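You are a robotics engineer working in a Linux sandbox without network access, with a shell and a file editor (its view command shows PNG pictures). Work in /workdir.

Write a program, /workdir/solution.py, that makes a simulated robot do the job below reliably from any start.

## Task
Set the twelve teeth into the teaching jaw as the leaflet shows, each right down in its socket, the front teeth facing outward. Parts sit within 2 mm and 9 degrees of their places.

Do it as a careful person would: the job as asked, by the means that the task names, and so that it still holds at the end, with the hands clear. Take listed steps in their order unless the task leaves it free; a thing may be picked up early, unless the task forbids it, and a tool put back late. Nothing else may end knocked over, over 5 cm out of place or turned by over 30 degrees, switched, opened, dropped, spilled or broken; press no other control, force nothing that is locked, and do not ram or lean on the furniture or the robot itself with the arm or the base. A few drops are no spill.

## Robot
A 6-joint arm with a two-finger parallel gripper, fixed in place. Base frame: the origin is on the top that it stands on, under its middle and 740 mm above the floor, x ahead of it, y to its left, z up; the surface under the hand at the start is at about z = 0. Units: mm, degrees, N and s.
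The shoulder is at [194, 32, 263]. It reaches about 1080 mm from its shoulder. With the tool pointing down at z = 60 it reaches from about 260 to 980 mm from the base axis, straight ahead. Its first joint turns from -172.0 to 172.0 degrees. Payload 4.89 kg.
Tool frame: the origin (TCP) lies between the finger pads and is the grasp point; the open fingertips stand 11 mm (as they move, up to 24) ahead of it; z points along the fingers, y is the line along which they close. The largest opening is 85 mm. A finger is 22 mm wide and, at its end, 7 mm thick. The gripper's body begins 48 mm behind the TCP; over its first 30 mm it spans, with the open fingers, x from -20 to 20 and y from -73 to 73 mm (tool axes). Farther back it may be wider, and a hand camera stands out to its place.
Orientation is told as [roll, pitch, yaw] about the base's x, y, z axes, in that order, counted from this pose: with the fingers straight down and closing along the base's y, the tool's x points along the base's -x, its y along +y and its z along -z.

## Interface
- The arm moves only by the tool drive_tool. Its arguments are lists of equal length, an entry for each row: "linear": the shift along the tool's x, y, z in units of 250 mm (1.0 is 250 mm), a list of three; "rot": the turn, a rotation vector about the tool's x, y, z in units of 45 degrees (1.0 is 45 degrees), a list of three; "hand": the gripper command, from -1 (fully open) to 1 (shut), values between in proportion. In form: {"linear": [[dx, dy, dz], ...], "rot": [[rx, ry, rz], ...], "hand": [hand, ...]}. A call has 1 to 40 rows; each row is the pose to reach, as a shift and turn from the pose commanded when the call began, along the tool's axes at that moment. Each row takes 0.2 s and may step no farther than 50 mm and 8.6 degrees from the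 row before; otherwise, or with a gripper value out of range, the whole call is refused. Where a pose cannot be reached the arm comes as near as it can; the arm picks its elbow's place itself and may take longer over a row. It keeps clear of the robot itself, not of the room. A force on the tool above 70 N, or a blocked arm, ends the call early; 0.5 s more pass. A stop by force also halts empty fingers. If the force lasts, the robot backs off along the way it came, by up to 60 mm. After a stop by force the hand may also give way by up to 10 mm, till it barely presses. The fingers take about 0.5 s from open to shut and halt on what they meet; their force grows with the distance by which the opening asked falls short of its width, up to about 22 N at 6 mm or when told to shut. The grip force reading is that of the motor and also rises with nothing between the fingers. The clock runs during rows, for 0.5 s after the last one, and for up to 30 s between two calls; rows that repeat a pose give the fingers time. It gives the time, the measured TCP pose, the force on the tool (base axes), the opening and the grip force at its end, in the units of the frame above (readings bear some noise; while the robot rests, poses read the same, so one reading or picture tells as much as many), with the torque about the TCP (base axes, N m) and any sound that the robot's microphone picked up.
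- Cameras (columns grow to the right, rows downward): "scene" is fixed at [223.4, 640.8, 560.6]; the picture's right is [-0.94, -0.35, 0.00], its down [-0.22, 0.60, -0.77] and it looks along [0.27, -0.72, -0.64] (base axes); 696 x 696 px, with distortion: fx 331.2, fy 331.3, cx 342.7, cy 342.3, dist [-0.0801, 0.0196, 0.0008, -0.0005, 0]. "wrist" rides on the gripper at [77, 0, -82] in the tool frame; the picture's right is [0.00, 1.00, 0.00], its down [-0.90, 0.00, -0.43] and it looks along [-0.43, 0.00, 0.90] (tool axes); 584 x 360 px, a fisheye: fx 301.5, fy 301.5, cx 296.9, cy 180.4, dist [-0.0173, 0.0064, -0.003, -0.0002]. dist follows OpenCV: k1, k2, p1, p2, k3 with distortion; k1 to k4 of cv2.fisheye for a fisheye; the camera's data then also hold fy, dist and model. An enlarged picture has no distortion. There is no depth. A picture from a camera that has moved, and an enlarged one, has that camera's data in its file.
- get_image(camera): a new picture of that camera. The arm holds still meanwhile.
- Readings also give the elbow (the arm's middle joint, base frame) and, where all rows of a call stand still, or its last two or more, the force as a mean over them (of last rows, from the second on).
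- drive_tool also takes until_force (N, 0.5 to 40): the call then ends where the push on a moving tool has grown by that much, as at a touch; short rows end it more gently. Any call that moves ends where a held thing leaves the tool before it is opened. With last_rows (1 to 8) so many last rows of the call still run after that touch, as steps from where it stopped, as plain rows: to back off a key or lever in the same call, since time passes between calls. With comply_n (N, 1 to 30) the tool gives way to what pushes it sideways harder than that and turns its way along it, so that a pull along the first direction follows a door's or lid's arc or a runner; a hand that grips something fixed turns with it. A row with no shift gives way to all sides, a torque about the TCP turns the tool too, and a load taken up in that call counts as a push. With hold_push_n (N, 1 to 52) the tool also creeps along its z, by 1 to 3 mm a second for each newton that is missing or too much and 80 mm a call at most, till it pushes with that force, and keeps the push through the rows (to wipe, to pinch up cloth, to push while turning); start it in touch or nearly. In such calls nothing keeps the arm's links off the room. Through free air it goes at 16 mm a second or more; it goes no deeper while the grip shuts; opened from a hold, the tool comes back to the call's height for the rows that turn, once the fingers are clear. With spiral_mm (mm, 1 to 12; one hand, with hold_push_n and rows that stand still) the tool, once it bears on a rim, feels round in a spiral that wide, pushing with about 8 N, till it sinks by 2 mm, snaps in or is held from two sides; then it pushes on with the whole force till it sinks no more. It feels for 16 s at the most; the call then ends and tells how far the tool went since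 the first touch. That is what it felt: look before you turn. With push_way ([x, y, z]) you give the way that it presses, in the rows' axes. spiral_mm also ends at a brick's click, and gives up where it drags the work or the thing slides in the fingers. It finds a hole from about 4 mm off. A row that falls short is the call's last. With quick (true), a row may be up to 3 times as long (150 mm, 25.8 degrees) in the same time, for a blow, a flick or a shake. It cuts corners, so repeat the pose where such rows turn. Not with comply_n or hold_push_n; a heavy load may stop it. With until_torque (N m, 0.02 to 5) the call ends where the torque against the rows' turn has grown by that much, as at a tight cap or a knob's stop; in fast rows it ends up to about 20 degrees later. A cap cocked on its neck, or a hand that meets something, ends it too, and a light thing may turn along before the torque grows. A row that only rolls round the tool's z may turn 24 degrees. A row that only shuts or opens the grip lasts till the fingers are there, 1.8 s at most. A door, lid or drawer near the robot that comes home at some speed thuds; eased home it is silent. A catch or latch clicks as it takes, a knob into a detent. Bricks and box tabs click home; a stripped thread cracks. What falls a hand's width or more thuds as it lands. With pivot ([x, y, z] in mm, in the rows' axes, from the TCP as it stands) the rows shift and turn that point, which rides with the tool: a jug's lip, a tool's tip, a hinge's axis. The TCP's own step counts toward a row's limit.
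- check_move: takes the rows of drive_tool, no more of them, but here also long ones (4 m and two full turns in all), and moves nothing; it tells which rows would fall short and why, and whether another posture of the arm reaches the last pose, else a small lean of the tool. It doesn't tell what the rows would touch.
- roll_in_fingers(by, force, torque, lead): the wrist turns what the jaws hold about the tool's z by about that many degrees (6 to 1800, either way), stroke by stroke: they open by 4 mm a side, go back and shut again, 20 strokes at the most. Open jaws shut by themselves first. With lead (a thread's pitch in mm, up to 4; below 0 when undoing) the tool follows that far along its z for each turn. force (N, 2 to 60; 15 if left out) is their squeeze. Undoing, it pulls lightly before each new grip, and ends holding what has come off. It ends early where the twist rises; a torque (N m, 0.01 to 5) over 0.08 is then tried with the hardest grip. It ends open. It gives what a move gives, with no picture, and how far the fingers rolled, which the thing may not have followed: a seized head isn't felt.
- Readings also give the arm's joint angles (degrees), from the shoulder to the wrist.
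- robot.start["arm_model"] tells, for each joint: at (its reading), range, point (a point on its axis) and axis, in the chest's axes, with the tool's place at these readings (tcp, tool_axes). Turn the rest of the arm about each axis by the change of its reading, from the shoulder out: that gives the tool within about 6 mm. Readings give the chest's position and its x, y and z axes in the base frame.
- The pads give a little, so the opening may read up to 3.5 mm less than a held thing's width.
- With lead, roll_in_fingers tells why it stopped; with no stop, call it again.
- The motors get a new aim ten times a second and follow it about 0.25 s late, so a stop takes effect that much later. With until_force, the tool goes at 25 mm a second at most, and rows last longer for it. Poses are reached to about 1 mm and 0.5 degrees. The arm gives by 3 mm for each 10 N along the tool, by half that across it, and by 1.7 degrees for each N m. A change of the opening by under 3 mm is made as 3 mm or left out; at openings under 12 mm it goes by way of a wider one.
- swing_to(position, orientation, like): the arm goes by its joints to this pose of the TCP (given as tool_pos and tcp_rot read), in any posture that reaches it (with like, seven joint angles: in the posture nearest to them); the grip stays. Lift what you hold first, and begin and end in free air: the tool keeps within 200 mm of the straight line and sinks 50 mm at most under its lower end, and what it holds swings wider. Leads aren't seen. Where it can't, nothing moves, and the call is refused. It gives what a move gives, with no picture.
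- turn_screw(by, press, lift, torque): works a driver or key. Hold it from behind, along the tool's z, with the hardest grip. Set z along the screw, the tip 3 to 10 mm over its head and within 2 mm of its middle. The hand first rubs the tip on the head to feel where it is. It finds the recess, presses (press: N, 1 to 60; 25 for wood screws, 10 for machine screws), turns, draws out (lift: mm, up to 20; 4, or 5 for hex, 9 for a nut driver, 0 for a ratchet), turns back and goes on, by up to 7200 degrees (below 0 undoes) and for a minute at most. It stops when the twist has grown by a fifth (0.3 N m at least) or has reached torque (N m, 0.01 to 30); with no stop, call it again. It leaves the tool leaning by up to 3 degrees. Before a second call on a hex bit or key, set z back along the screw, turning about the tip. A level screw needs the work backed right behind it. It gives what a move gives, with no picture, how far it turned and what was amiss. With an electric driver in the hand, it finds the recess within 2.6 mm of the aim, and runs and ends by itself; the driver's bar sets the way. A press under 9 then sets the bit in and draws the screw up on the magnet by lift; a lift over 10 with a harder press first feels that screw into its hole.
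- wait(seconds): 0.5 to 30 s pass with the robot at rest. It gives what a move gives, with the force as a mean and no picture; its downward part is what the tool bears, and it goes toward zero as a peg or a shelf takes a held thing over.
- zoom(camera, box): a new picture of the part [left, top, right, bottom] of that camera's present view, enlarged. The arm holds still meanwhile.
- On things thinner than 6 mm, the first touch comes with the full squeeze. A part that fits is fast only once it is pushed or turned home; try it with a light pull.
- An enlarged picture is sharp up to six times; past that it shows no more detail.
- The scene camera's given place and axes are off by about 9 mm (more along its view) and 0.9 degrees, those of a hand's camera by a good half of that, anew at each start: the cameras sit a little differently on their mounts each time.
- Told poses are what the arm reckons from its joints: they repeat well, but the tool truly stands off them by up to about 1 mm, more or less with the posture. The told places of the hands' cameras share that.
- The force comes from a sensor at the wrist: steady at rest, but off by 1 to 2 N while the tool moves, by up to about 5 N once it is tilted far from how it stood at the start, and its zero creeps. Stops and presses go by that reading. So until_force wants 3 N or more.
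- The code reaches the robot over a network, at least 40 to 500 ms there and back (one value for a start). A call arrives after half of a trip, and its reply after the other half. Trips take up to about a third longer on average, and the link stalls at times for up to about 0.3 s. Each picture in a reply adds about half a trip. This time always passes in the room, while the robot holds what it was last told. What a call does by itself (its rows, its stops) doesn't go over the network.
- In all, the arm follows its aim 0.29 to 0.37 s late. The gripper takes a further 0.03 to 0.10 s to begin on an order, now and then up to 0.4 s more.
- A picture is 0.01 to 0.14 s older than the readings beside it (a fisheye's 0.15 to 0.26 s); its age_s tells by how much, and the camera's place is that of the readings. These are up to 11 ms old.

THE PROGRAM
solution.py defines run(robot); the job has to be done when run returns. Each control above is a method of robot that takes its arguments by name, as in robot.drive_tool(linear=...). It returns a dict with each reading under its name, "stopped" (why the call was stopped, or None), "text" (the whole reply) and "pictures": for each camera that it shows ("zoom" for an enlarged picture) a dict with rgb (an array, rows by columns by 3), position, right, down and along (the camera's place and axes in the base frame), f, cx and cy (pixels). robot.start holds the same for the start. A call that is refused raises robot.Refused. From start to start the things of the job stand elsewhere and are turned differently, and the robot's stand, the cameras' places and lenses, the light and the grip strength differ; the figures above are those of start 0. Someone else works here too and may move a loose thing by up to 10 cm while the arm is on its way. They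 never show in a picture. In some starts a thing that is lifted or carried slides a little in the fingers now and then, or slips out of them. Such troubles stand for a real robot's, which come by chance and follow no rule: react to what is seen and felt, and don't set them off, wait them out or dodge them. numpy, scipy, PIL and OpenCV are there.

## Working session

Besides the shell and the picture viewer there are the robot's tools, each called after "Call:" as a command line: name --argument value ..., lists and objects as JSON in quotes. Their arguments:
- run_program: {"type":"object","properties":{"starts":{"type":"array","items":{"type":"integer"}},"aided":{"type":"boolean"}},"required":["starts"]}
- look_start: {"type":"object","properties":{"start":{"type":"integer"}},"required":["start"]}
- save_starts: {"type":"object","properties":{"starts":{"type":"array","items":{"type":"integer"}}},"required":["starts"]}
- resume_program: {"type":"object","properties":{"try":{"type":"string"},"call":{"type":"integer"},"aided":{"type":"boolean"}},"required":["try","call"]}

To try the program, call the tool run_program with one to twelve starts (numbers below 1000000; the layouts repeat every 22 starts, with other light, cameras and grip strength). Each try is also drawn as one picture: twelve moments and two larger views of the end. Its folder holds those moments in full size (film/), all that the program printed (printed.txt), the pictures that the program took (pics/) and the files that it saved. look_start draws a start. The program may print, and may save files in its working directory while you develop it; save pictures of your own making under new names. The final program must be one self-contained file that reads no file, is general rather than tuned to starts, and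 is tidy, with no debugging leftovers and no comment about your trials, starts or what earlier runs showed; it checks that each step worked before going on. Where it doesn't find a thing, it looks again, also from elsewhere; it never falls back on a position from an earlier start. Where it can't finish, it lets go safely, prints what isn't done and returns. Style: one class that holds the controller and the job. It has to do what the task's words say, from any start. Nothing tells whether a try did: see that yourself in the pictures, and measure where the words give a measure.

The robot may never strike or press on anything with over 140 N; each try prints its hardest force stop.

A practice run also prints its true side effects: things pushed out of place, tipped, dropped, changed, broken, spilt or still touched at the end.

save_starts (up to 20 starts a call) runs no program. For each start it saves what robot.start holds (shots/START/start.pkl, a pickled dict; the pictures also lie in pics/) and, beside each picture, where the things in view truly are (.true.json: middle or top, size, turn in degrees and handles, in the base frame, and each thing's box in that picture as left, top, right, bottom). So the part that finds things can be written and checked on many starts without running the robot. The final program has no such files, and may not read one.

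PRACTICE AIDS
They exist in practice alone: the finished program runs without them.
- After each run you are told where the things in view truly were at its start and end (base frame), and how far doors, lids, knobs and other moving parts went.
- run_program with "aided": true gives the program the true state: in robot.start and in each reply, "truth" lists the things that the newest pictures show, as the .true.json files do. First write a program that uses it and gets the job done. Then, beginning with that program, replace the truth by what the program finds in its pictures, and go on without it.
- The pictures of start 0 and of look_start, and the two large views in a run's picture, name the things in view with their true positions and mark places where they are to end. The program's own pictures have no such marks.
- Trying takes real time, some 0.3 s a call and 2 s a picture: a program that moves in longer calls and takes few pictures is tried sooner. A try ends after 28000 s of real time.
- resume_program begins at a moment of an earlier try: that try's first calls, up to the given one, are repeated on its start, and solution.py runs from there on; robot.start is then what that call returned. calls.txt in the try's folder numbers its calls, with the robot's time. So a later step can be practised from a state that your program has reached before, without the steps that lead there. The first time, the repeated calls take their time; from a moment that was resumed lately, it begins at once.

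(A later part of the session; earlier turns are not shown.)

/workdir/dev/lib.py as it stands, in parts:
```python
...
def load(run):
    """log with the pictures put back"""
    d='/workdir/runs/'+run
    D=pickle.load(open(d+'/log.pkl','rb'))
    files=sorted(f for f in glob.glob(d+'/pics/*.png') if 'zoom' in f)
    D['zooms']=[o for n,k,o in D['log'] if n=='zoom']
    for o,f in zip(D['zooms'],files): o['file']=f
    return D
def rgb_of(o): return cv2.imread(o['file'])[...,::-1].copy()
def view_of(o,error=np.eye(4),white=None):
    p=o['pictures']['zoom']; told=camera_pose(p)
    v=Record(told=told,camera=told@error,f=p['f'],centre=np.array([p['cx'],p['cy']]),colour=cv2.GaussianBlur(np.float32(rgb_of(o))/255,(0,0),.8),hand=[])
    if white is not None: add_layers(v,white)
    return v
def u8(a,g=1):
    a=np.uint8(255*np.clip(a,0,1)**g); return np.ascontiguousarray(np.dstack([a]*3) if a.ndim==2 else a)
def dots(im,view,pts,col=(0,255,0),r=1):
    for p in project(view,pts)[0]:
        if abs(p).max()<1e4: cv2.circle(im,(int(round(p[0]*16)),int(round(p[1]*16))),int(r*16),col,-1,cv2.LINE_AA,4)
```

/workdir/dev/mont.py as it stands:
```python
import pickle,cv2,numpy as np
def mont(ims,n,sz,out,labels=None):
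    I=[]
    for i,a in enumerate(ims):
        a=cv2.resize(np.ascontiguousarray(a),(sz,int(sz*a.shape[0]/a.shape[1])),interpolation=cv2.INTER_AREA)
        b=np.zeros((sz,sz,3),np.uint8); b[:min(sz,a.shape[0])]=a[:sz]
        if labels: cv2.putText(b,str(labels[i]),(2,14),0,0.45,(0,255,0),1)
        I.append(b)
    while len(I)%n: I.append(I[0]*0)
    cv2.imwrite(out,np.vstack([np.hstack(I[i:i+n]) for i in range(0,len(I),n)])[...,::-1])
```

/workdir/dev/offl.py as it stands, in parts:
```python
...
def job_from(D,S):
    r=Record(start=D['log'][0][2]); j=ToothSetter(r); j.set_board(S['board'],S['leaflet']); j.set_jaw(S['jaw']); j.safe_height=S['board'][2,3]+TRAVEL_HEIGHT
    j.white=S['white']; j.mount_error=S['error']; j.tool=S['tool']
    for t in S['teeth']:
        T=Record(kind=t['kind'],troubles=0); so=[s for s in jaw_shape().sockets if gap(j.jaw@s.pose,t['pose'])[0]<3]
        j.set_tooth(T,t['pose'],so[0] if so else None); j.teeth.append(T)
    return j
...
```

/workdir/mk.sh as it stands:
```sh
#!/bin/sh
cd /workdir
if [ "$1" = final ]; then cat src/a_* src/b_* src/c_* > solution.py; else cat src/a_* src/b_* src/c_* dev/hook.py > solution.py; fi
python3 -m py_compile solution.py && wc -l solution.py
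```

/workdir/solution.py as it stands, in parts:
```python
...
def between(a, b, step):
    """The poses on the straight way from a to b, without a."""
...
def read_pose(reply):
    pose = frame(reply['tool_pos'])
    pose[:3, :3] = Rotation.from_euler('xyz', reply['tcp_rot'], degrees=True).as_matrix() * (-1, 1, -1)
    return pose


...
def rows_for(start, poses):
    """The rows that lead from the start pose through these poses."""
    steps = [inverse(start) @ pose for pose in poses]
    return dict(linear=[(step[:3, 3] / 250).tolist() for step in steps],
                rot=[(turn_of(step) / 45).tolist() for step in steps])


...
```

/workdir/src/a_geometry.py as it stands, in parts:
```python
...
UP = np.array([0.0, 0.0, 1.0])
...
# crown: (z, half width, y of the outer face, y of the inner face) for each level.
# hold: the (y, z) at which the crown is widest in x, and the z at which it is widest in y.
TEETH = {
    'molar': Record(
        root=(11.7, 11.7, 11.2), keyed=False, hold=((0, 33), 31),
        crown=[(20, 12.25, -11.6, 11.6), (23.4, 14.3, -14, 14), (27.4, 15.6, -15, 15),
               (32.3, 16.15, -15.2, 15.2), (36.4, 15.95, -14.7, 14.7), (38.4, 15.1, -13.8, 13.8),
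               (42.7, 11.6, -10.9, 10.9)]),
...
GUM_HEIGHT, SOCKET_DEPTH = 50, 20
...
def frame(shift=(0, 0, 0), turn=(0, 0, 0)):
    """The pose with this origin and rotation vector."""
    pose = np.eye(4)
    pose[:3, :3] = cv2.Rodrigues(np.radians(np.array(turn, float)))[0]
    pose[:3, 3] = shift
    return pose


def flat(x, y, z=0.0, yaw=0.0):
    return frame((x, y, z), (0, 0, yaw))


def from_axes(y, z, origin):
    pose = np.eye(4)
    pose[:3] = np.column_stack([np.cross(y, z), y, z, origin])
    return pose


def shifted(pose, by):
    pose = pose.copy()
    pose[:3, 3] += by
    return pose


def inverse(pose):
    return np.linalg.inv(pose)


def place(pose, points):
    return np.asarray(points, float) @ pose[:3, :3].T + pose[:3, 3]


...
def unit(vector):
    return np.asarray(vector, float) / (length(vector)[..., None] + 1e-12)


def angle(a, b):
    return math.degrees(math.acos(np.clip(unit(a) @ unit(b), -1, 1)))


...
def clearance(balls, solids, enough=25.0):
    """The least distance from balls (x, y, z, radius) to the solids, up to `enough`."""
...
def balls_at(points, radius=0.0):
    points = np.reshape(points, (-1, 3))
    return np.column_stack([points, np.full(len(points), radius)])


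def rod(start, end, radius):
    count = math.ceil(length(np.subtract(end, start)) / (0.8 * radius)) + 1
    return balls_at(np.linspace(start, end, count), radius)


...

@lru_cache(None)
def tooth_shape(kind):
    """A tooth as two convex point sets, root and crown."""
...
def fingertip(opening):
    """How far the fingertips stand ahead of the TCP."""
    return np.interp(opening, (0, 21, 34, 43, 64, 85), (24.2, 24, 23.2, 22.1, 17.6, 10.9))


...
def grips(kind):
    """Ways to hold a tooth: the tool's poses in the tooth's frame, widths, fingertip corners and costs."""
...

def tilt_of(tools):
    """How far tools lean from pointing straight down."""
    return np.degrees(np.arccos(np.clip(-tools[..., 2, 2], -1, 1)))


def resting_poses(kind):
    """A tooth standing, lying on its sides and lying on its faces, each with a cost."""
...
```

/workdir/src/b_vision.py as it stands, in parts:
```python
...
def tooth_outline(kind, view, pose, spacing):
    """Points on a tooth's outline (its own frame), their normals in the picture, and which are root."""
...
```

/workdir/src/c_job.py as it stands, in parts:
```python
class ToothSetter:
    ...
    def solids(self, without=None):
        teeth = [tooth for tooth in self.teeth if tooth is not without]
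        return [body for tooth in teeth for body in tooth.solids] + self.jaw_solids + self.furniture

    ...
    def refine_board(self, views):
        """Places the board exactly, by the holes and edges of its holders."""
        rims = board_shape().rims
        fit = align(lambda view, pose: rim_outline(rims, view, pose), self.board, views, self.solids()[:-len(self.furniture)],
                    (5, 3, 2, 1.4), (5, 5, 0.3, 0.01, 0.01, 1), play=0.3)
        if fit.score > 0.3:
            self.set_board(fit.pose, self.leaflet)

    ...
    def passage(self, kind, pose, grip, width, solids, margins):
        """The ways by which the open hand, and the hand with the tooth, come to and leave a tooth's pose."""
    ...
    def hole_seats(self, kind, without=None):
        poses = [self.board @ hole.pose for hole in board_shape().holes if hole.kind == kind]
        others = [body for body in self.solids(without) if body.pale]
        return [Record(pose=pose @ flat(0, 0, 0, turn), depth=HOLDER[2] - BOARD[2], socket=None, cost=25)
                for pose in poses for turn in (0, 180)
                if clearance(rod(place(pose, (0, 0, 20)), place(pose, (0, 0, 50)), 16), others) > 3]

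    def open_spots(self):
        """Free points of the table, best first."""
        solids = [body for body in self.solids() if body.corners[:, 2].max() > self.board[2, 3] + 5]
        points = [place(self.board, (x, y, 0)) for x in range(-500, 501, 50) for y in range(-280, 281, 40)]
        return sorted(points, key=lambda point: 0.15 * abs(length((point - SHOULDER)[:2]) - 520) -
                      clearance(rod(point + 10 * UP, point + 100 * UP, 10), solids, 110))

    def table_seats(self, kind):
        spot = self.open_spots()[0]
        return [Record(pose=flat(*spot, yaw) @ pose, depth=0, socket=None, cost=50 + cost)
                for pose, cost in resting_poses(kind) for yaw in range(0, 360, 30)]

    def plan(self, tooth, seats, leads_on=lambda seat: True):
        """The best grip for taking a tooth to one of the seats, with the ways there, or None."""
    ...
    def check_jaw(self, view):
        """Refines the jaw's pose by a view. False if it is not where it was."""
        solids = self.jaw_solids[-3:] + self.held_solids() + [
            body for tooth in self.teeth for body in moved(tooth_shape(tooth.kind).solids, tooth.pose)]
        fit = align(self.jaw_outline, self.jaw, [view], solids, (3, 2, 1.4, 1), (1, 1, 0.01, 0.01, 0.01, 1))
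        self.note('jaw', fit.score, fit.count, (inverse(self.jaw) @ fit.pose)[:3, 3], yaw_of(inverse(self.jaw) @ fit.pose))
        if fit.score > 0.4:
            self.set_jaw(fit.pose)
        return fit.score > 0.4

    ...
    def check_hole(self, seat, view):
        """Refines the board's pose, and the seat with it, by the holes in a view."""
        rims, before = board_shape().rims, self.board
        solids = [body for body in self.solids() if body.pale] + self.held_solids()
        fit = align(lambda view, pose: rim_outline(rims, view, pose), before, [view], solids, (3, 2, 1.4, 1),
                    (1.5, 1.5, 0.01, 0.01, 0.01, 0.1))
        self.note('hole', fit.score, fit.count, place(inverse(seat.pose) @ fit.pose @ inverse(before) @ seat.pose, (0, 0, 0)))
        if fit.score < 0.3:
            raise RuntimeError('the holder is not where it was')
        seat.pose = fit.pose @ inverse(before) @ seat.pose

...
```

```bash
cd /workdir; wc src/* solution.py; ls runs runs/011_start3 dev; ls runs/011_start3/pics | wc -l; grep -n "def " src/c_job.py | wc -l; sed -n 1,12p src/c_job.py
```

```text
   461   2882  20902 src/a_geometry.py
   309   1965  15436 src/b_vision.py
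   753   4248  39145 src/c_job.py
  1564   9336  77673 solution.py
  3087  18431 153156 total
dev:
c_stage1.py
cmp.py
e1.py
e2.py
e3.py
e4.py
g1.py
g2.py
g3.py
g4.py
hook.py
j1.py
j2.py
j3.py
jawfit.pkl
jawfit2.pkl
lib.py
mont.py
offl.py
t1.py
toothfit.pkl
xlib.py

runs:
002_start1
003_start1
005_start1
005_start14
005_start2
006_start16
007_start15
007_start16
007_start2
007_start7
008_start15
009_start1
010_start3
011_start3

runs/011_start3:
calls.txt
film.png
log.pkl
printed.txt
solution.py
0
63
class ToothSetter:
    """The controller and the job. A step that doesn't work raises RuntimeError."""

    def __init__(self, robot):
        self.robot = robot
        self.reading = robot.start
        self.tool = read_pose(robot.start)
        self.opening = FULL_OPENING
        self.lens = robot.start['pictures']['wrist']
        self.mount = inverse(self.tool) @ camera_pose(self.lens)
        self.mount_error = np.eye(4)
        self.white = Nonels: cannot access 'runs/011_start3/pics': No such file or directory
```

```bash
cd /workdir; python3 - <<'EOF'
__name__='x'
exec(open('/workdir/dev/offl.py').read())
D=load('011_start3'); j=job_from(D,D['state'])
t=[t for t in j.teeth if t.kind=='premolar' and t.pose[2,2]<.5][0]
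O=grips(t.kind); solids=j.solids(t)
tilt=tilt_of(t.pose@O.poses); above=place(t.pose,O.tips)[...,2].min(1)-j.board[2,3]
us=np.flatnonzero((tilt<64)&(above>.8)); print(len(us),j.board[2,3],place(t.pose,tooth_shape(t.kind).points)[:,2].min())
ok=[]
for i in us:
    p=j.passage(t.kind,t.pose,O.poses[i],O.widths[i],solids,(13,8,5))
    if p: ok.append((O.costs[i]+p.cost,i,p))
print(len(ok))
for c,i,p in sorted(ok,key=lambda x:x[0])[:8]: print(round(c),O.poses[i][:3,1],O.poses[i][:3,2],round(tilt[i]),p.opening)
print(j.open_spots()[0],place(inverse(j.board),j.open_spots()[0]))
p=j.plan(t,j.table_seats(t.kind)); print(p and p.cost)
p2=j.plan(Record(kind=t.kind,pose=p.seat.pose),j.hole_seats(t.kind)); print(p2 and p2.cost,len(j.hole_seats(t.kind)))
# which slanted grips fit both the table and a hole, by fingertips alone
for kind in TEETH:
  O=grips(kind)
  for P,c in resting_poses(kind)[1:]:
    a=place(P,O.tips)[...,2].min(1); b=O.tips[...,2].min(1)-16
    m=(tilt_of(P@O.poses)<64)&(tilt_of(O.poses)<64)&(a>.8)&(b>.8)
    print(kind,P[2,:3],m.sum(),m.any() and np.minimum(a,b)[m].max().round(1))
EOF
```

```text
98 -0.6553237204740856 0.2854655869932081
0
[ 538.3  -203.56   -0.65] [-250.  280.    0.]
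NoneTraceback (most recent call last):
  File "<stdin>", line 16, in <module>
AttributeError: 'NoneType' object has no attribute 'seat'
```

```bash
cd /workdir; python3 - <<'EOF'
import re
s=open('src/a_geometry.py').read()
a=s.index('@lru_cache(None)\ndef grips('); b=s.index('def tilt_of(')
s=s[:a]+'''def pinches(kind):
    """Lines along which the fingers can close on a tooth: direction, points touched, and a cost."""
    shape = tooth_shape(kind)
    lines = [(flat(0, 0, 0, roll)[:3, 1], shape.points, {0: 0, 90: 8}.get(roll, 12)) for roll in range(0, 180, 15)]
    lines += [(unit((x, y, 6)), shape.points, 25) for x, y in ((0, 0), (1, 0), (-1, 0), (0, 1), (0, -1))]
    lines += [(axis, shape.parts[0], 15) for axis in np.eye(3)[int(TEETH[kind].keyed):2]]
    for axis, points, cost in lines:
        ends = np.array([np.average(points, 0, np.exp(side * points @ axis / 0.15)) for side in (1, -1)])
        skew = angle(ends[0] - ends[1], axis)
        if skew < 22:
            yield Record(axis=axis, ends=ends, width=np.ptp(points @ axis), cost=cost + skew * (cost > 0),
                         by_root=points is shape.parts[0])


@lru_cache(None)
def grips(kind):
    """Ways to hold a tooth: the tool's poses in the tooth's frame, widths, fingertip corners and costs."""
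    rows = []
    for pinch, slant in itertools.product(pinches(kind), range(-170, 181, 10)):
        straight = -UP if abs(pinch.axis[2]) < 0.5 else unit(np.cross(pinch.axis, (0, 1, 0)))
        inward = place(frame(turn=pinch.axis * slant), straight)
        tip = fingertip(pinch.width)
        pads = np.array(list(itertools.product((-11, 11), (-pinch.width / 2 - 6.6, pinch.width / 2 + 6.6),
                                               (tip, tip - 38))))
        for side in (1, -1):
            middle = from_axes(side * pinch.axis, inward, pinch.ends.mean(0))
            spread = abs(place(inverse(middle), pinch.ends[0]))
            root_hidden = middle[2, 0] > 0.25
            for bite, offset in itertools.product((12, 9.5, 7, 4.5, 3), (0, -2, 2, -5, 5, -7, 7)):
                pose = shifted(middle, middle[:3, :3] @ (offset, 0, bite + spread[2] - tip))
                corners, edge = place(pose, pads), 11 - abs(offset) - spread[0]
                if edge > 3 and not (pinch.by_root and corners[:, 2].max() > SOCKET_DEPTH - 0.4):
                    rows.append((pose, pinch.width, corners[::2], pinch.cost + 0.1 * min(abs(slant), 90) +
                                 10 * root_hidden + 50 / bite + 50 / edge))
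    return Record(**dict(zip(('poses', 'widths', 'tips', 'costs'), map(np.array, zip(*rows)))))


'''+s[b:]
s=re.sub(r", hold=\(\([-0-9., ]*\), [0-9.]*\)","",s)
s=s.replace("# hold: the (y, z) at which the crown is widest in x, and the z at which it is widest in y.\n","")
open('src/a_geometry.py','w').write(s)
s=open('src/c_job.py').read()
s=s.replace("(5, 5, 0.3, 0.01, 0.01, 1)","(5, 5, 0.001, 0.001, 0.001, 1)").replace("(1, 1, 0.01, 0.01, 0.01, 1)","(1, 1, 0.001, 0.001, 0.001, 1)").replace("(1.5, 1.5, 0.01, 0.01, 0.01, 0.1)","(1.5, 1.5, 0.001, 0.001, 0.001, 0.1)")
s=s.replace("for y in range(-280, 281, 40)]","for y in range(-260, 261, 40)]").replace("clearance(rod(point + 10 * UP, point + 100 * UP, 10), solids, 110))","clearance(np.vstack([balls_at(point), balls_at(point + 220 * UP, 130)]), solids, 130))")
open('src/c_job.py','w').write(s)
EOF
./mk.sh; python3 - <<'EOF'
exec(open('/workdir/dev/lib.py').read())
for k in TEETH:
    t=time.time(); O=grips(k); print(k,len(O.costs),time.time()-t)
    print('  ',' | '.join('%s z%.0f/%.0f c%.0f'%(p.axis.round(1),*p.ends[:,2],p.cost) for p in pinches(k)))
EOF
timeout 500 python3 dev/offl.py 011_start3
```

```text
1572 solution.py
molar 34372 0.602625846862793
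   [0. 1. 0.] z31/31 c0 | [-0.3  1.   0. ] z32/32 c26 | [-0.5  0.9  0. ] z32/32 c21 | [-0.7  0.7  0. ] z32/32 c15 | [-0.9  0.5  0. ] z33/33 c16 | [-1.   0.3  0. ] z33/33 c22 | [-1.  0.  0.] z33/33 c8 | [-1.  -0.3  0. ] z33/33 c22 | [-0.9 -0.5  0. ] z33/33 c16 | [-0.7 -0.7  0. ] z32/32 c15 | [-0.5 -0.9  0. ] z32/32 c21 | [-0.3 -1.   0. ] z32/32 c26 | [0. 0. 1.] z43/0 c25 | [0.2 0.  1. ] z43/0 c37 | [-0.2  0.   1. ] z43/0 c37 | [0.  0.2 1. ] z43/0 c36 | [ 0.  -0.2  1. ] z43/0 c36 | [1. 0. 0.] z15/15 c15 | [0. 1. 0.] z15/15 c15
premolar 37412 0.5748074054718018
   [0. 1. 0.] z33/33 c0 | [-0.3  1.   0. ] z33/33 c19 | [-0.5  0.9  0. ] z34/34 c14 | [-0.7  0.7  0. ] z34/34 c18 | [-0.9  0.5  0. ] z34/34 c24 | [-1.   0.3  0. ] z34/34 c28 | [-1.  0.  0.] z35/35 c8 | [-1.  -0.3  0. ] z34/34 c28 | [-0.9 -0.5  0. ] z34/34 c24 | [-0.7 -0.7  0. ] z34/34 c18 | [-0.5 -0.9  0. ] z34/34 c14 | [-0.3 -1.   0. ] z33/33 c19 | [0. 0. 1.] z44/0 c25 | [0.2 0.  1. ] z44/0 c29 | [-0.2  0.   1. ] z44/0 c29 | [0.  0.2 1. ] z44/0 c30 | [ 0.  -0.2  1. ] z44/0 c30 | [1. 0. 0.] z15/15 c15 | [0. 1. 0.] z15/15 c15
canine 38566 0.557614803314209
   [0. 1. 0.] z28/28 c0 | [-0.3  1.   0. ] z28/28 c19 | [-0.5  0.9  0. ] z29/29 c14 | [-0.7  0.7  0. ] z32/32 c15 | [-0.9  0.5  0. ] z34/34 c20 | [-1.   0.3  0. ] z34/36 c24 | [-1.  0.  0.] z36/36 c8 | [-1.  -0.3  0. ] z36/34 c24 | [-0.9 -0.5  0. ] z34/34 c20 | [-0.7 -0.7  0. ] z32/32 c15 | [-0.5 -0.9  0. ] z29/29 c14 | [-0.3 -1.   0. ] z28/28 c19 | [0. 0. 1.] z52/0 c27 | [0.2 0.  1. ] z52/0 c30 | [-0.2  0.   1. ] z52/0 c30 | [0.  0.2 1. ] z52/0 c31 | [ 0.  -0.2  1. ] z52/0 c28 | [0. 1. 0.] z15/15 c15
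incisor 31246 0.42635488510131836
   [0. 1. 0.] z27/27 c0 | [-0.3  1.   0. ] z27/27 c18 | [-0.5  0.9  0. ] z28/27 c16 | [-0.7  0.7  0. ] z31/32 c16 | [-1.  0.  0.] z43/43 c8 | [-0.7 -0.7  0. ] z32/31 c16 | [-0.5 -0.9  0. ] z27/28 c16 | [-0.3 -1.   0. ] z27/27 c18 | [0. 0. 1.] z47/0 c28 | [0.2 0.  1. ] z47/0 c28 | [-0.2  0.   1. ] z47/0 c28 | [0.  0.2 1. ] z47/0 c33 | [ 0.  -0.2  1. ] z47/0 c26 | [0. 1. 0.] z15/15 c15
== 011_start3
molar socket cost 12 w 30.4 open 43.4 tilts 0 0 y [0. 1. 0.] tip [-0.    0.   24.41] 1.5s
molar 0 cost 162 w 42.7 open 55.7 tilts 53 51 y [ 0. -0. -1.] tip [ 6.8   3.43 21.35] 4.8s
molar 16 cost 69 w 32.3 open 45.3 tilts 41 40 y [ 1. -0.  0.] tip [ 0.   -4.5  27.69] 1.3s
molar socket cost 12 w 30.4 open 43.4 tilts 0 0 y [-0.  1.  0.] tip [-0.   -0.   24.41] 0.3s
premolar socket cost 10 w 23.2 open 36.2 tilts 0 0 y [-0.  1.  0.] tip [-0.    0.   23.29] 0.7s
premolar socket cost 10 w 23.2 open 36.2 tilts 0 0 y [ 0.  1. -0.] tip [-0.    0.   23.29] 0.1s
premolar socket cost 85 w 23.2 open 31.2 tilts 50 30 y [ 0. -1. -0.] tip [ 4.56 -0.   26.69] 1.3s
premolar socket cost 32 w 23.2 open 36.2 tilts 10 10 y [-0.  1.  0.] tip [ 5.68 -0.   24.68] 0.9s
canine 0 cost 81 w 21.1 open 34.1 tilts 7 1 y [ 0.  1. -0.] tip [ 4.44  0.12 26.86] 4.8s
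canine 16 cost 92 w 21.1 open 34.1 tilts 41 40 y [0. 1. 0.] tip [ 0.41  0.12 24.05] 0.2s
canine socket cost 16 w 21.1 open 34.1 tilts 0 0 y [-0.  1.  0.] tip [-0.    0.12 23.12] 0.1s
canine socket cost 16 w 21.1 open 34.1 tilts 1 0 y [ 0.  1. -0.] tip [-0.    0.12 23.12] 0.1s
incisor socket cost 17 w 16.6 open 29.6 tilts 0 0 y [1. 0. 0.] tip [-0.   -2.   30.51] 1.0s
incisor socket cost 21 w 17.1 open 30.1 tilts 0 0 y [-0.  1.  0.] tip [-2.    0.04 22.11] 0.5s
incisor socket cost 23 w 17.1 open 30.1 tilts 0 0 y [0. 1. 0.] tip [-0.    0.04 22.11] 0.9s
incisor socket cost 23 w 17.1 open 30.1 tilts 0 0 y [0. 1. 0.] tip [-0.    0.04 22.11] 0.4s
```

```bash
cd /workdir; sed -i 's/{0: 0, 90: 8}.get(roll, 12)/{0: 0, 90: 14}.get(roll, 18)/' src/a_geometry.py; ./mk.sh
```

```text
1572 solution.py
```

Call:
run_program --starts '[3]' --aided true

```text
start 3: the program ran to its end; ended at 494 s after 186 calls; force stops 0; side effects: none; picture: runs/012_start3/film.png
truly, at the start (base frame, mm): teaching jaw middle [204.0, -466.0, 43.0], turned -72.0 degrees; model incisor middle [168.0, -269.0, 36.0], turned -84.0 degrees; model incisor middle [401.0, -366.0, 24.0], turned 34.0 degrees; model incisor middle [352.0, -233.0, 36.0], turned 172.0 degrees; model incisor middle [337.0, -279.0, 36.0], turned 0.0 degrees; model canine middle [407.0, -705.0, 9.0], turned -72.0 degrees; model canine middle [322.0, -834.0, 27.0], turned -44.0 degrees; model premolar middle [371.0, -419.0, 34.0], turned -177.0 degrees; model premolar middle [172.0, -231.0, 34.0], turned -80.0 degrees; model premolar middle [404.0, -539.0, 22.0], turned -133.0 degrees; model premolar middle [138.0, -665.0, 8.0], turned -106.0 degrees; model molar middle [169.0, -88.0, 13.0],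 turned 34.0 degrees; model molar middle [395.0, -767.0, 22.0], turned 0.0 degrees; leaflet middle [544.0, -543.0, 133.0], turned -91.0 degrees
truly, at the end (base frame, mm): teaching jaw middle [204.0, -466.0, 43.0], turned -72.0 degrees; model incisor middle [168.0, -269.0, 36.0], turned -84.0 degrees; model incisor middle [401.0, -366.0, 24.0], turned 34.0 degrees; model incisor middle [352.0, -233.0, 36.0], turned 172.0 degrees; model incisor middle [337.0, -279.0, 36.0], turned 0.0 degrees; model canine middle [407.0, -705.0, 9.0], turned -72.0 degrees; model canine middle [322.0, -834.0, 27.0], turned -44.0 degrees; model premolar middle [371.0, -419.0, 34.0], turned -177.0 degrees; model premolar middle [172.0, -231.0, 34.0], turned -80.0 degrees; model premolar middle [404.0, -539.0, 22.0], turned -133.0 degrees; model premolar middle [138.0, -665.0, 8.0], turned -106.0 degrees; model molar middle [389.0, 43.0, 13.0], turned -90.0 degrees; model molar middle [256.0, -520.0, 52.0], turned 2.0 degrees
Trying again, as the hand camera cannot be brought into place.
~~~~~~~~~^^^^^^^^^^^^^^^^^^^^^^^^^^^^^^^^^^^^^^^^^^^^^^^^^^^^^^
  File "solution.py", line 1118, in find_teeth
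    self.search(spots, lean)
    ~~~~~~~~~~~^^^^^^^^^^^^^
  File "solution.py", line 1104, in search
    self.follow_clues(views)
    ~~~~~~~~~~~~~~~~~^^^^^^^
  File "solution.py", line 1090, in follow_clues
    self.inspect(fresh[0])
    ~~~~~~~~~~~~^^^^^^^^^^
  File "solution.py", line 1056, in inspect
    views.append(self.look(point, 55, 200, lean, views))
                 ~~~~~~~~~^^^^^^^^^^^^^^^^^^^^^^^^^^^^^
  File "solution.py", line 927, in look
    raise RuntimeError('the hand camera cannot be brought into place')
RuntimeError: the hand camera cannot be brought into place

cpu 24 seated 1
```

```bash
cd /workdir; tail -n +13 runs/012_start3/notes.txt | head -24; cat > dev/show.py <<'EOF'
exec(open('/workdir/dev/lib.py').read())
D=load(sys.argv[1]); a,b=int(sys.argv[2]),int(sys.argv[3]); ims=[];lab=[]; quiet=len(sys.argv)>4
kind=None
for i,(n,k,o) in enumerate(D['log']):
    for N in D['notes']:
        if N['call']==i and N['w'][0] in('plan','found'): kind=N['w'][1]
    if not a<=i<=b: continue
    if n=='zoom':
        v=view_of(o,D['state']['error']); im=u8(np.float32(rgb_of(o))/255,.75)
        for N in D['notes']:
            if N['call']==i and 'pose' in N and N['w'][0]!='plan':
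                kd=N.get('kind') or [M['w'][1] for M in D['notes'] if M['w'][0] in('plan','found') and (M['call']<i or M is N)][-1]
                dots(im,v,place(N['pose'],tooth_outline(kd,v,N['pose'],2.)[0]),(0,255,0),1.2)
        ims.append(im); lab.append(i)
    elif not quiet: print(i,n[:5],len(k.get('hand',[])),k.get('until_force',''),o.get('tool_pos'),o.get('tcp_rot'),o.get('opening'),o.get('ft_force'),(o.get('stopped') or '')[:70])
n=min(6,len(ims)); mont(ims[:36],n,min(480,1680//n),'m1.png',lab)
EOF
python3 dev/show.py 012_start3 150 190
```

```text
139 plan molar 11.71 socket 30.40 43.40 0.09
144 hover molar 0.75 0.28 0.66 102.00
146 grip 30.00 30.40 (0.27 0.23) (0.00 0.60 0.90)
149 held 0.59 0.59 99.00 (-0.38 -0.34 -0.70) (1.24 -0.51 1.23)
149 jaw 0.93 114.00 (-0.32 0.07 0.00) 0.03
151 held 0.71 0.71 98.00 (-0.01 0.07 -0.19) (0.62 -0.16 0.03)
153 sink 6.86 stopped in row 11: the force on the tool changed by as much  (0.20 1.40 0.40) (0.22 0.13)
155 push (-0.20 0.00 0.00) (0.17 1.13 0.47)
161 check 0.80 (0.93 0.64) (0.55 0.15 0.05) (0.50 -0.56 0.54)
161 plan molar 161.31 0 42.70 55.70 47.97
166 hover molar 0.67 0.39 2.19 115.00
169 grip 43.70 42.70 (0.31 0.31) (1.20 -0.90 0.10)
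173 held 0.70 0.70 105.00 (-1.17 -0.54 0.29) (-3.17 0.56 1.15)
175 sink 0.62 stopped in row 16: the force on the tool changed by as much  (-1.00 0.90 2.00) (0.49 -0.28)
178 PRINT Trying again, as the hand camera cannot be brought into place.
186 Traceback (most recent call last):
  File "solution.py", line 1507, in fill
    self.check_tooth(tooth, seat.socket)
    ~~~~~~~~~~~~~~~~^^^^^^^^^^^^^^^^^^^^
  File "solution.py", line 1454, in check_tooth
    views.append(self.look(middle, 60, 200, 50, views, tooth))
                 ~~~~~~~~~^^^^^^^^^^^^^^^^^^^^^^^^^^^^^^^^^^^
  File "solution.py", line 927, in look
    raise RuntimeError('the hand camera cannot be brought into place')
150 drive 12 4 [256.4, -519.4, 106.3] [-1.3, 0.6, 0.6] 30.0 [-0.2, 0.6, 0.3] 
152 drive 2 4 [256.3, -519.4, 102.0] [-1.3, 0.6, 0.6] 30.0 [-0.1, 0.7, 0.2] 
153 drive 14 3 [256.6, -519.2, 85.5] [-1.8, 0.6, 0.6] 30.0 [0.2, 1.4, 0.4] stopped in row 11: the force on the tool changed by as much as was ask
154 wait 0  [256.5, -519.2, 85.5] [-1.8, 0.6, 0.6] 30.0 [0.3, 1.2, 0.6] 
155 drive 3  [256.5, -519.2, 85.5] [-1.8, 0.6, 0.6] 30.0 [0.1, 1.2, 0.6] 
156 drive 3  [256.4, -519.2, 84.7] [-1.8, 0.6, 0.6] 36.3 [-0.3, 0.9, 0.6] 
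157 drive 8  [256.7, -518.5, 125.0] [-1.8, 0.6, 0.6] 36.3 [-0.2, 1.0, -0.6] 
159 drive 20  [275.5, -490.3, 132.1] [-12.9, -17.8, -84.9] 36.3 [1.0, -0.2, 0.0] 
160 drive 10  [280.5, -475.0, 142.7] [-0.1, -28.7, -119.6] 36.3 [0.8, -0.1, 0.1] 
162 drive 20  [310.8, -253.9, 152.6] [-27.5, 7.5, -48.0] 36.3 [0.7, -1.1, 0.1] 
163 drive 20  [217.4, -78.5, 168.2] [12.3, 45.3, 39.8] 36.3 [1.5, -1.3, 0.3] 
164 drive 5  [209.5, -73.1, 123.0] [16.7, 46.0, 46.1] 36.3 [0.7, -1.3, 0.3] 
165 drive 3  [209.5, -73.0, 123.0] [16.7, 46.0, 46.1] 55.2 [0.7, -1.2, 0.4] 
167 drive 20 4 [190.3, -81.0, 39.6] [16.8, 47.5, 46.6] 55.2 [1.4, -0.7, 0.6] 
168 drive 5 4 [178.9, -85.5, 29.6] [15.7, 47.6, 45.8] 55.2 [1.3, -1.0, 0.1] 
169 drive 3  [179.3, -85.4, 29.6] [15.8, 47.6, 45.9] 43.7 [1.2, -0.9, 0.1] 
170 drive 14  [211.8, -68.7, 125.5] [15.8, 47.6, 45.9] 43.7 [1.1, -1.4, -1.1] 
171 drive 20  [281.1, 30.1, 137.7] [11.3, 38.0, -31.8] 43.7 [-1.1, -0.2, 0.2] 
172 drive 16  [386.5, 33.1, 126.5] [13.7, 49.0, -79.8] 43.3 [-1.2, 1.1, 1.3] 
174 drive 18 4 [387.2, 34.1, 60.7] [8.4, 48.4, -84.3] 43.3 [-1.2, 1.2, 0.9] 
175 drive 16 3 [387.6, 34.2, 33.0] [8.4, 48.4, -84.2] 43.3 [-1.0, 0.9, 2.0] stopped in row 16: the force on the tool changed by as much as was ask
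176 drive 3  [387.5, 34.2, 33.0] [8.4, 48.4, -84.2] 50.0 [-0.9, 0.9, 1.3] 
177 drive 12  [386.9, 34.3, 120.7] [8.4, 48.3, -84.2] 50.0 [-1.1, 1.1, 0.9] 
179 drive 1 15 [386.9, 34.3, 121.7] [8.5, 48.3, -84.2] 50.0 [-1.3, 1.3, 0.7] 
180 drive 9  [393.0, -1.9, 289.0] [0.1, 26.2, -79.9] 50.0 [-0.4, 0.3, 0.2] 
182 drive 13  [405.9, 36.7, 119.7] [0.3, 11.0, -19.6] 50.0 [0.3, -0.2, 1.1] 
184 drive 20  [415.7, 41.1, 170.2] [-13.4, -1.6, -104.4] 50.0 [0.0, 0.3, 0.4] 
185 drive 20  [425.0, 44.0, 115.5] [-0.2, -15.9, -179.8] 50.0 [0.1, -0.1, 0.8] 
```

View /workdir/m1.png

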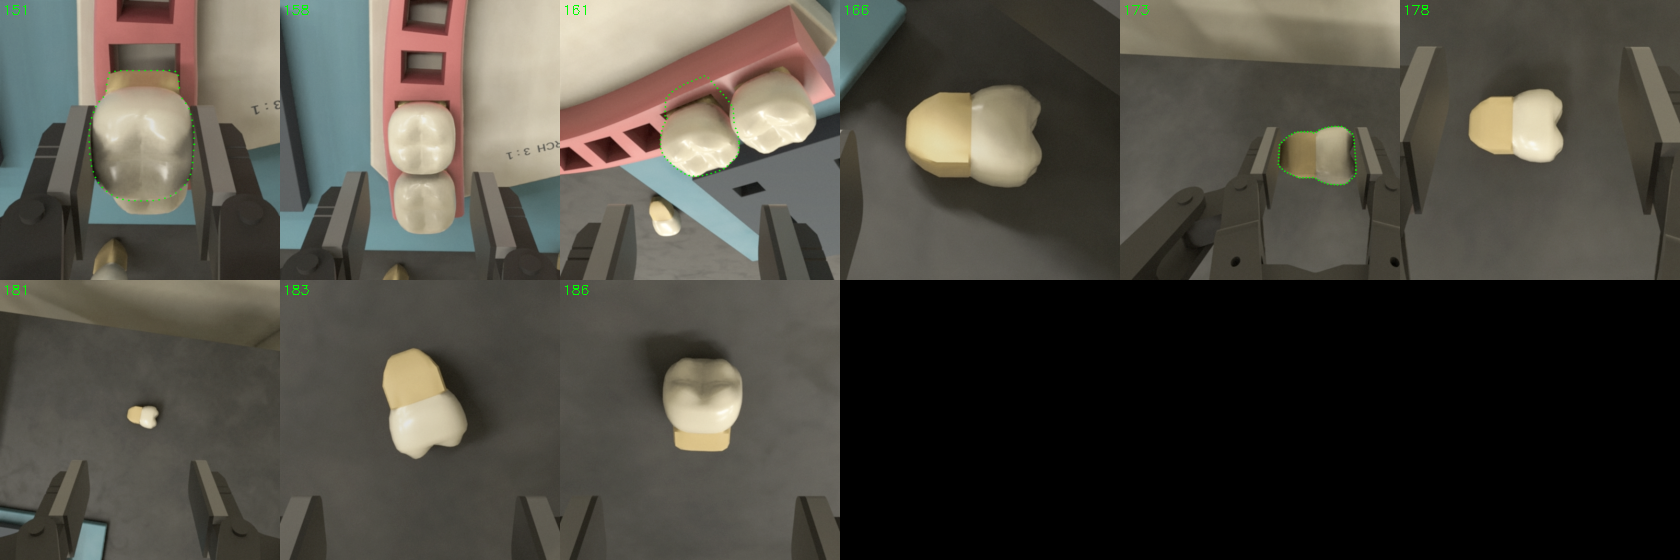

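```bash
cd /workdir; cat src/a_* src/b_* > solution.py; cat >> solution.py <<'EOF'
def run(robot):
    aim=[read_pose(robot.start)]; P0=aim[0]
    def go(d,**k):
        g=shifted(P0,np.array(d,float)); w=between(aim[0],g,2)+[g]*3
        o=robot.drive_tool(**rows_for(aim[0],w),hand=[1]*len(w),**k); aim[0]=read_pose(o) if o['stopped'] else g
        print(d,np.round(np.array(o['tool_pos'])-P0[:3,3],1),o.get('mean force'),o['ft_torque'],bool(o['stopped'])); return o
    for z in (0,-10,-14,-16,-17,-18,-19,-20,-21): go((0,0,z))
    for x in (.6,1.2,1.8,0,-.6,-1.2,-1.8,0): go((x,0,-19))
    for y in (.6,1.2,1.8,0,-.6,-1.2,-1.8,0): go((0,y,-19))
    for z in (-22,-23,-24,-25): go((0,0,z))
    o=robot.check_move(linear=[[0,0,-.2],[0,0,-4]],rot=[[0,0,0]]*2,hand=[1,1]); print(o)
EOF
```

```text
(no output)
```

Call:
resume_program --try "012_start3" --call 152

```text
start 3: the program ran to its end; ended at 451 s after 30 calls; force stops 0; side effects: arch molar is still touched; picture: runs/013_start3/film.png
truly, at the start (base frame, mm): teaching jaw middle [204.0, -466.0, 43.0], turned -72.0 degrees; model incisor middle [168.0, -269.0, 36.0], turned -84.0 degrees; model incisor middle [401.0, -366.0, 24.0], turned 34.0 degrees; model incisor middle [352.0, -233.0, 36.0], turned 172.0 degrees; model incisor middle [337.0, -279.0, 36.0], turned 0.0 degrees; model canine middle [407.0, -705.0, 9.0], turned -72.0 degrees; model canine middle [322.0, -834.0, 27.0], turned -44.0 degrees; model premolar middle [371.0, -419.0, 34.0], turned -177.0 degrees; model premolar middle [172.0, -231.0, 34.0], turned -80.0 degrees; model premolar middle [404.0, -539.0, 22.0], turned -133.0 degrees; model premolar middle [138.0, -665.0, 8.0], turned -106.0 degrees; model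 molar middle [169.0, -88.0, 13.0], turned 34.0 degrees; model molar middle [395.0, -767.0, 22.0], turned 0.0 degrees; leaflet middle [544.0, -543.0, 133.0], turned -91.0 degrees
truly, at the end (base frame, mm): teaching jaw middle [203.0, -466.0, 43.0], turned -72.0 degrees; model incisor middle [168.0, -269.0, 36.0], turned -84.0 degrees; model incisor middle [401.0, -366.0, 24.0], turned 34.0 degrees; model incisor middle [351.0, -233.0, 36.0], turned 172.0 degrees; model incisor middle [337.0, -279.0, 36.0], turned 0.0 degrees; model canine middle [407.0, -705.0, 9.0], turned -72.0 degrees; model canine middle [322.0, -834.0, 27.0], turned -44.0 degrees; model premolar middle [371.0, -419.0, 34.0], turned -177.0 degrees; model premolar middle [404.0, -539.0, 22.0], turned -133.0 degrees; model premolar middle [138.0, -665.0, 8.0], turned -106.0 degrees; model molar middle [169.0, -88.0, 13.0], turned 34.0 degrees; model molar middle [255.0, -520.0, 52.0], turned 1.0 degrees; tooth board middle [263.0, -459.0, 14.0], turned -89.0 degrees; leaflet middle [544.0, -543.0, 133.0], turned -91.0 degrees
, -0.07, 0.02] False
(0, 0, -14) [ -0.3   0.1 -13.8] [0.07, 0.58, 0.72] [-0.09, 0.02, 0.0] False
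(0, 0, -16) [ -0.1  -0.2 -16.3] [0.02, 0.65, 0.63] [-0.1, 0.02, 0.02] False
(0, 0, -17) [ -0.1   0.4 -17.6] [-0.52, 1.6, 0.74] [-0.01, -0.01, 0.04] False
(0, 0, -18) [ -0.2   0.2 -18.7] [-0.17, 3.37, 1.56] [0.06, 0.01, 0.04] False
(0, 0, -19) [ -0.3   0.2 -18.8] [-0.11, 3.36, 1.44] [0.08, -0.02, 0.05] False
(0, 0, -20) [ -0.3   0.  -20.7] [-0.01, 3.61, 1.28] [-0.04, 0.04, 0.04] False
(0, 0, -21) [ -0.3   0.  -20.8] [0.03, 3.96, 1.16] [-0.02, 0.05, 0.05] False
(0.6, 0, -19) [ -0.4  -0.1 -19.9] [0.04, 3.42, -0.07] [0.0, 0.06, 0.03] False
(1.2, 0, -19) [  0.1   0.3 -19.2] [-2.4, 1.64, -0.52] [-0.04, 0.09, 0.03] False
(1.8, 0, -19) [  0.2   0.1 -19.2] [-3.51, 3.72, 1.07] [0.04, 0.1, 0.07] False
(0, 0, -19) [ -0.5   0.  -19.4] [1.55, 1.2, 0.45] [-0.03, -0.04, 0.05] False
(-0.6, 0, -19) [ -0.5   0.  -19.4] [2.37, 0.93, 0.55] [-0.06, -0.04, 0.04] False
(-1.2, 0, -19) [ -0.7  -0.2 -19.4] [3.72, 3.5, 1.27] [0.06, -0.08, 0.09] False
(-1.8, 0, -19) [ -1.1  -0.1 -19.3] [5.81, 0.9, 0.71] [-0.03, -0.17, 0.08] False
(0, 0, -19) [ -0.9  -0.1 -19.4] [1.4, 0.79, 0.4] [-0.07, -0.03, 0.02] False
(0, 0.6, -19) [ -0.9  -0.1 -19.4] [0.95, 0.67, 0.36] [-0.08, 0.01, 0.02] False
(0, 1.2, -19) [ -0.9   0.4 -19.4] [0.55, -1.69, -0.11] [-0.14, 0.06, 0.04] False
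(0, 1.8, -19) [ -1.    0.5 -19.4] [0.39, -2.14, 0.0] [-0.14, 0.05, 0.05] False
(0, 0, -19) [ -1.   -0.2 -19.7] [0.5, 1.75, 0.07] [-0.03, 0.04, 0.03] False
(0, -0.6, -19) [ -1.   -0.2 -19.6] [0.52, 2.86, -0.19] [-0.03, 0.04, 0.04] False
(0, -1.2, -19) [ -1.   -0.3 -19.3] [0.34, 4.16, -0.73] [0.02, 0.05, 0.05] False
(0, -1.8, -19) [ -1.   -0.6 -19.4] [-0.09, 7.12, 1.63] [0.08, 0.02, 0.09] False
(0, 0, -19) [ -1.   -0.3 -19.5] [0.04, 2.04, 0.31] [-0.02, 0.0, 0.05] False
(0, 0, -22) [ -1.1  -0.4 -21.8] [0.2, 0.83, 0.42] [-0.05, -0.02, 0.03] False
(0, 0, -23) [ -0.9  -0.4 -23.1] [0.01, 0.61, 0.36] [-0.04, -0.03, 0.03] False
(0, 0, -24) [ -0.9  -0.5 -23.8] [0.03, 0.68, 1.03] [-0.1, 0.0, 0.04] False
(0, 0, -25) [ -0.9  -0.5 -23.8] [-0.09, 1.16, 3.44] [-0.09, 0.02, 0.03] False
{'stopped': None, 'text': 'would fall short: row 2 (row 2: joint 3 at its end (1 is at the shoulder); short by 350.0 mm and 0.0 degrees; no clear posture reaches the last pose from here)', 'would fall short': 'row 2 (row 2: joint 3 at its end (1 is at the shoulder); short by 350.0 mm and 0.0 degrees; no clear posture reaches the last pose from here)', 'pictures': {}}
```

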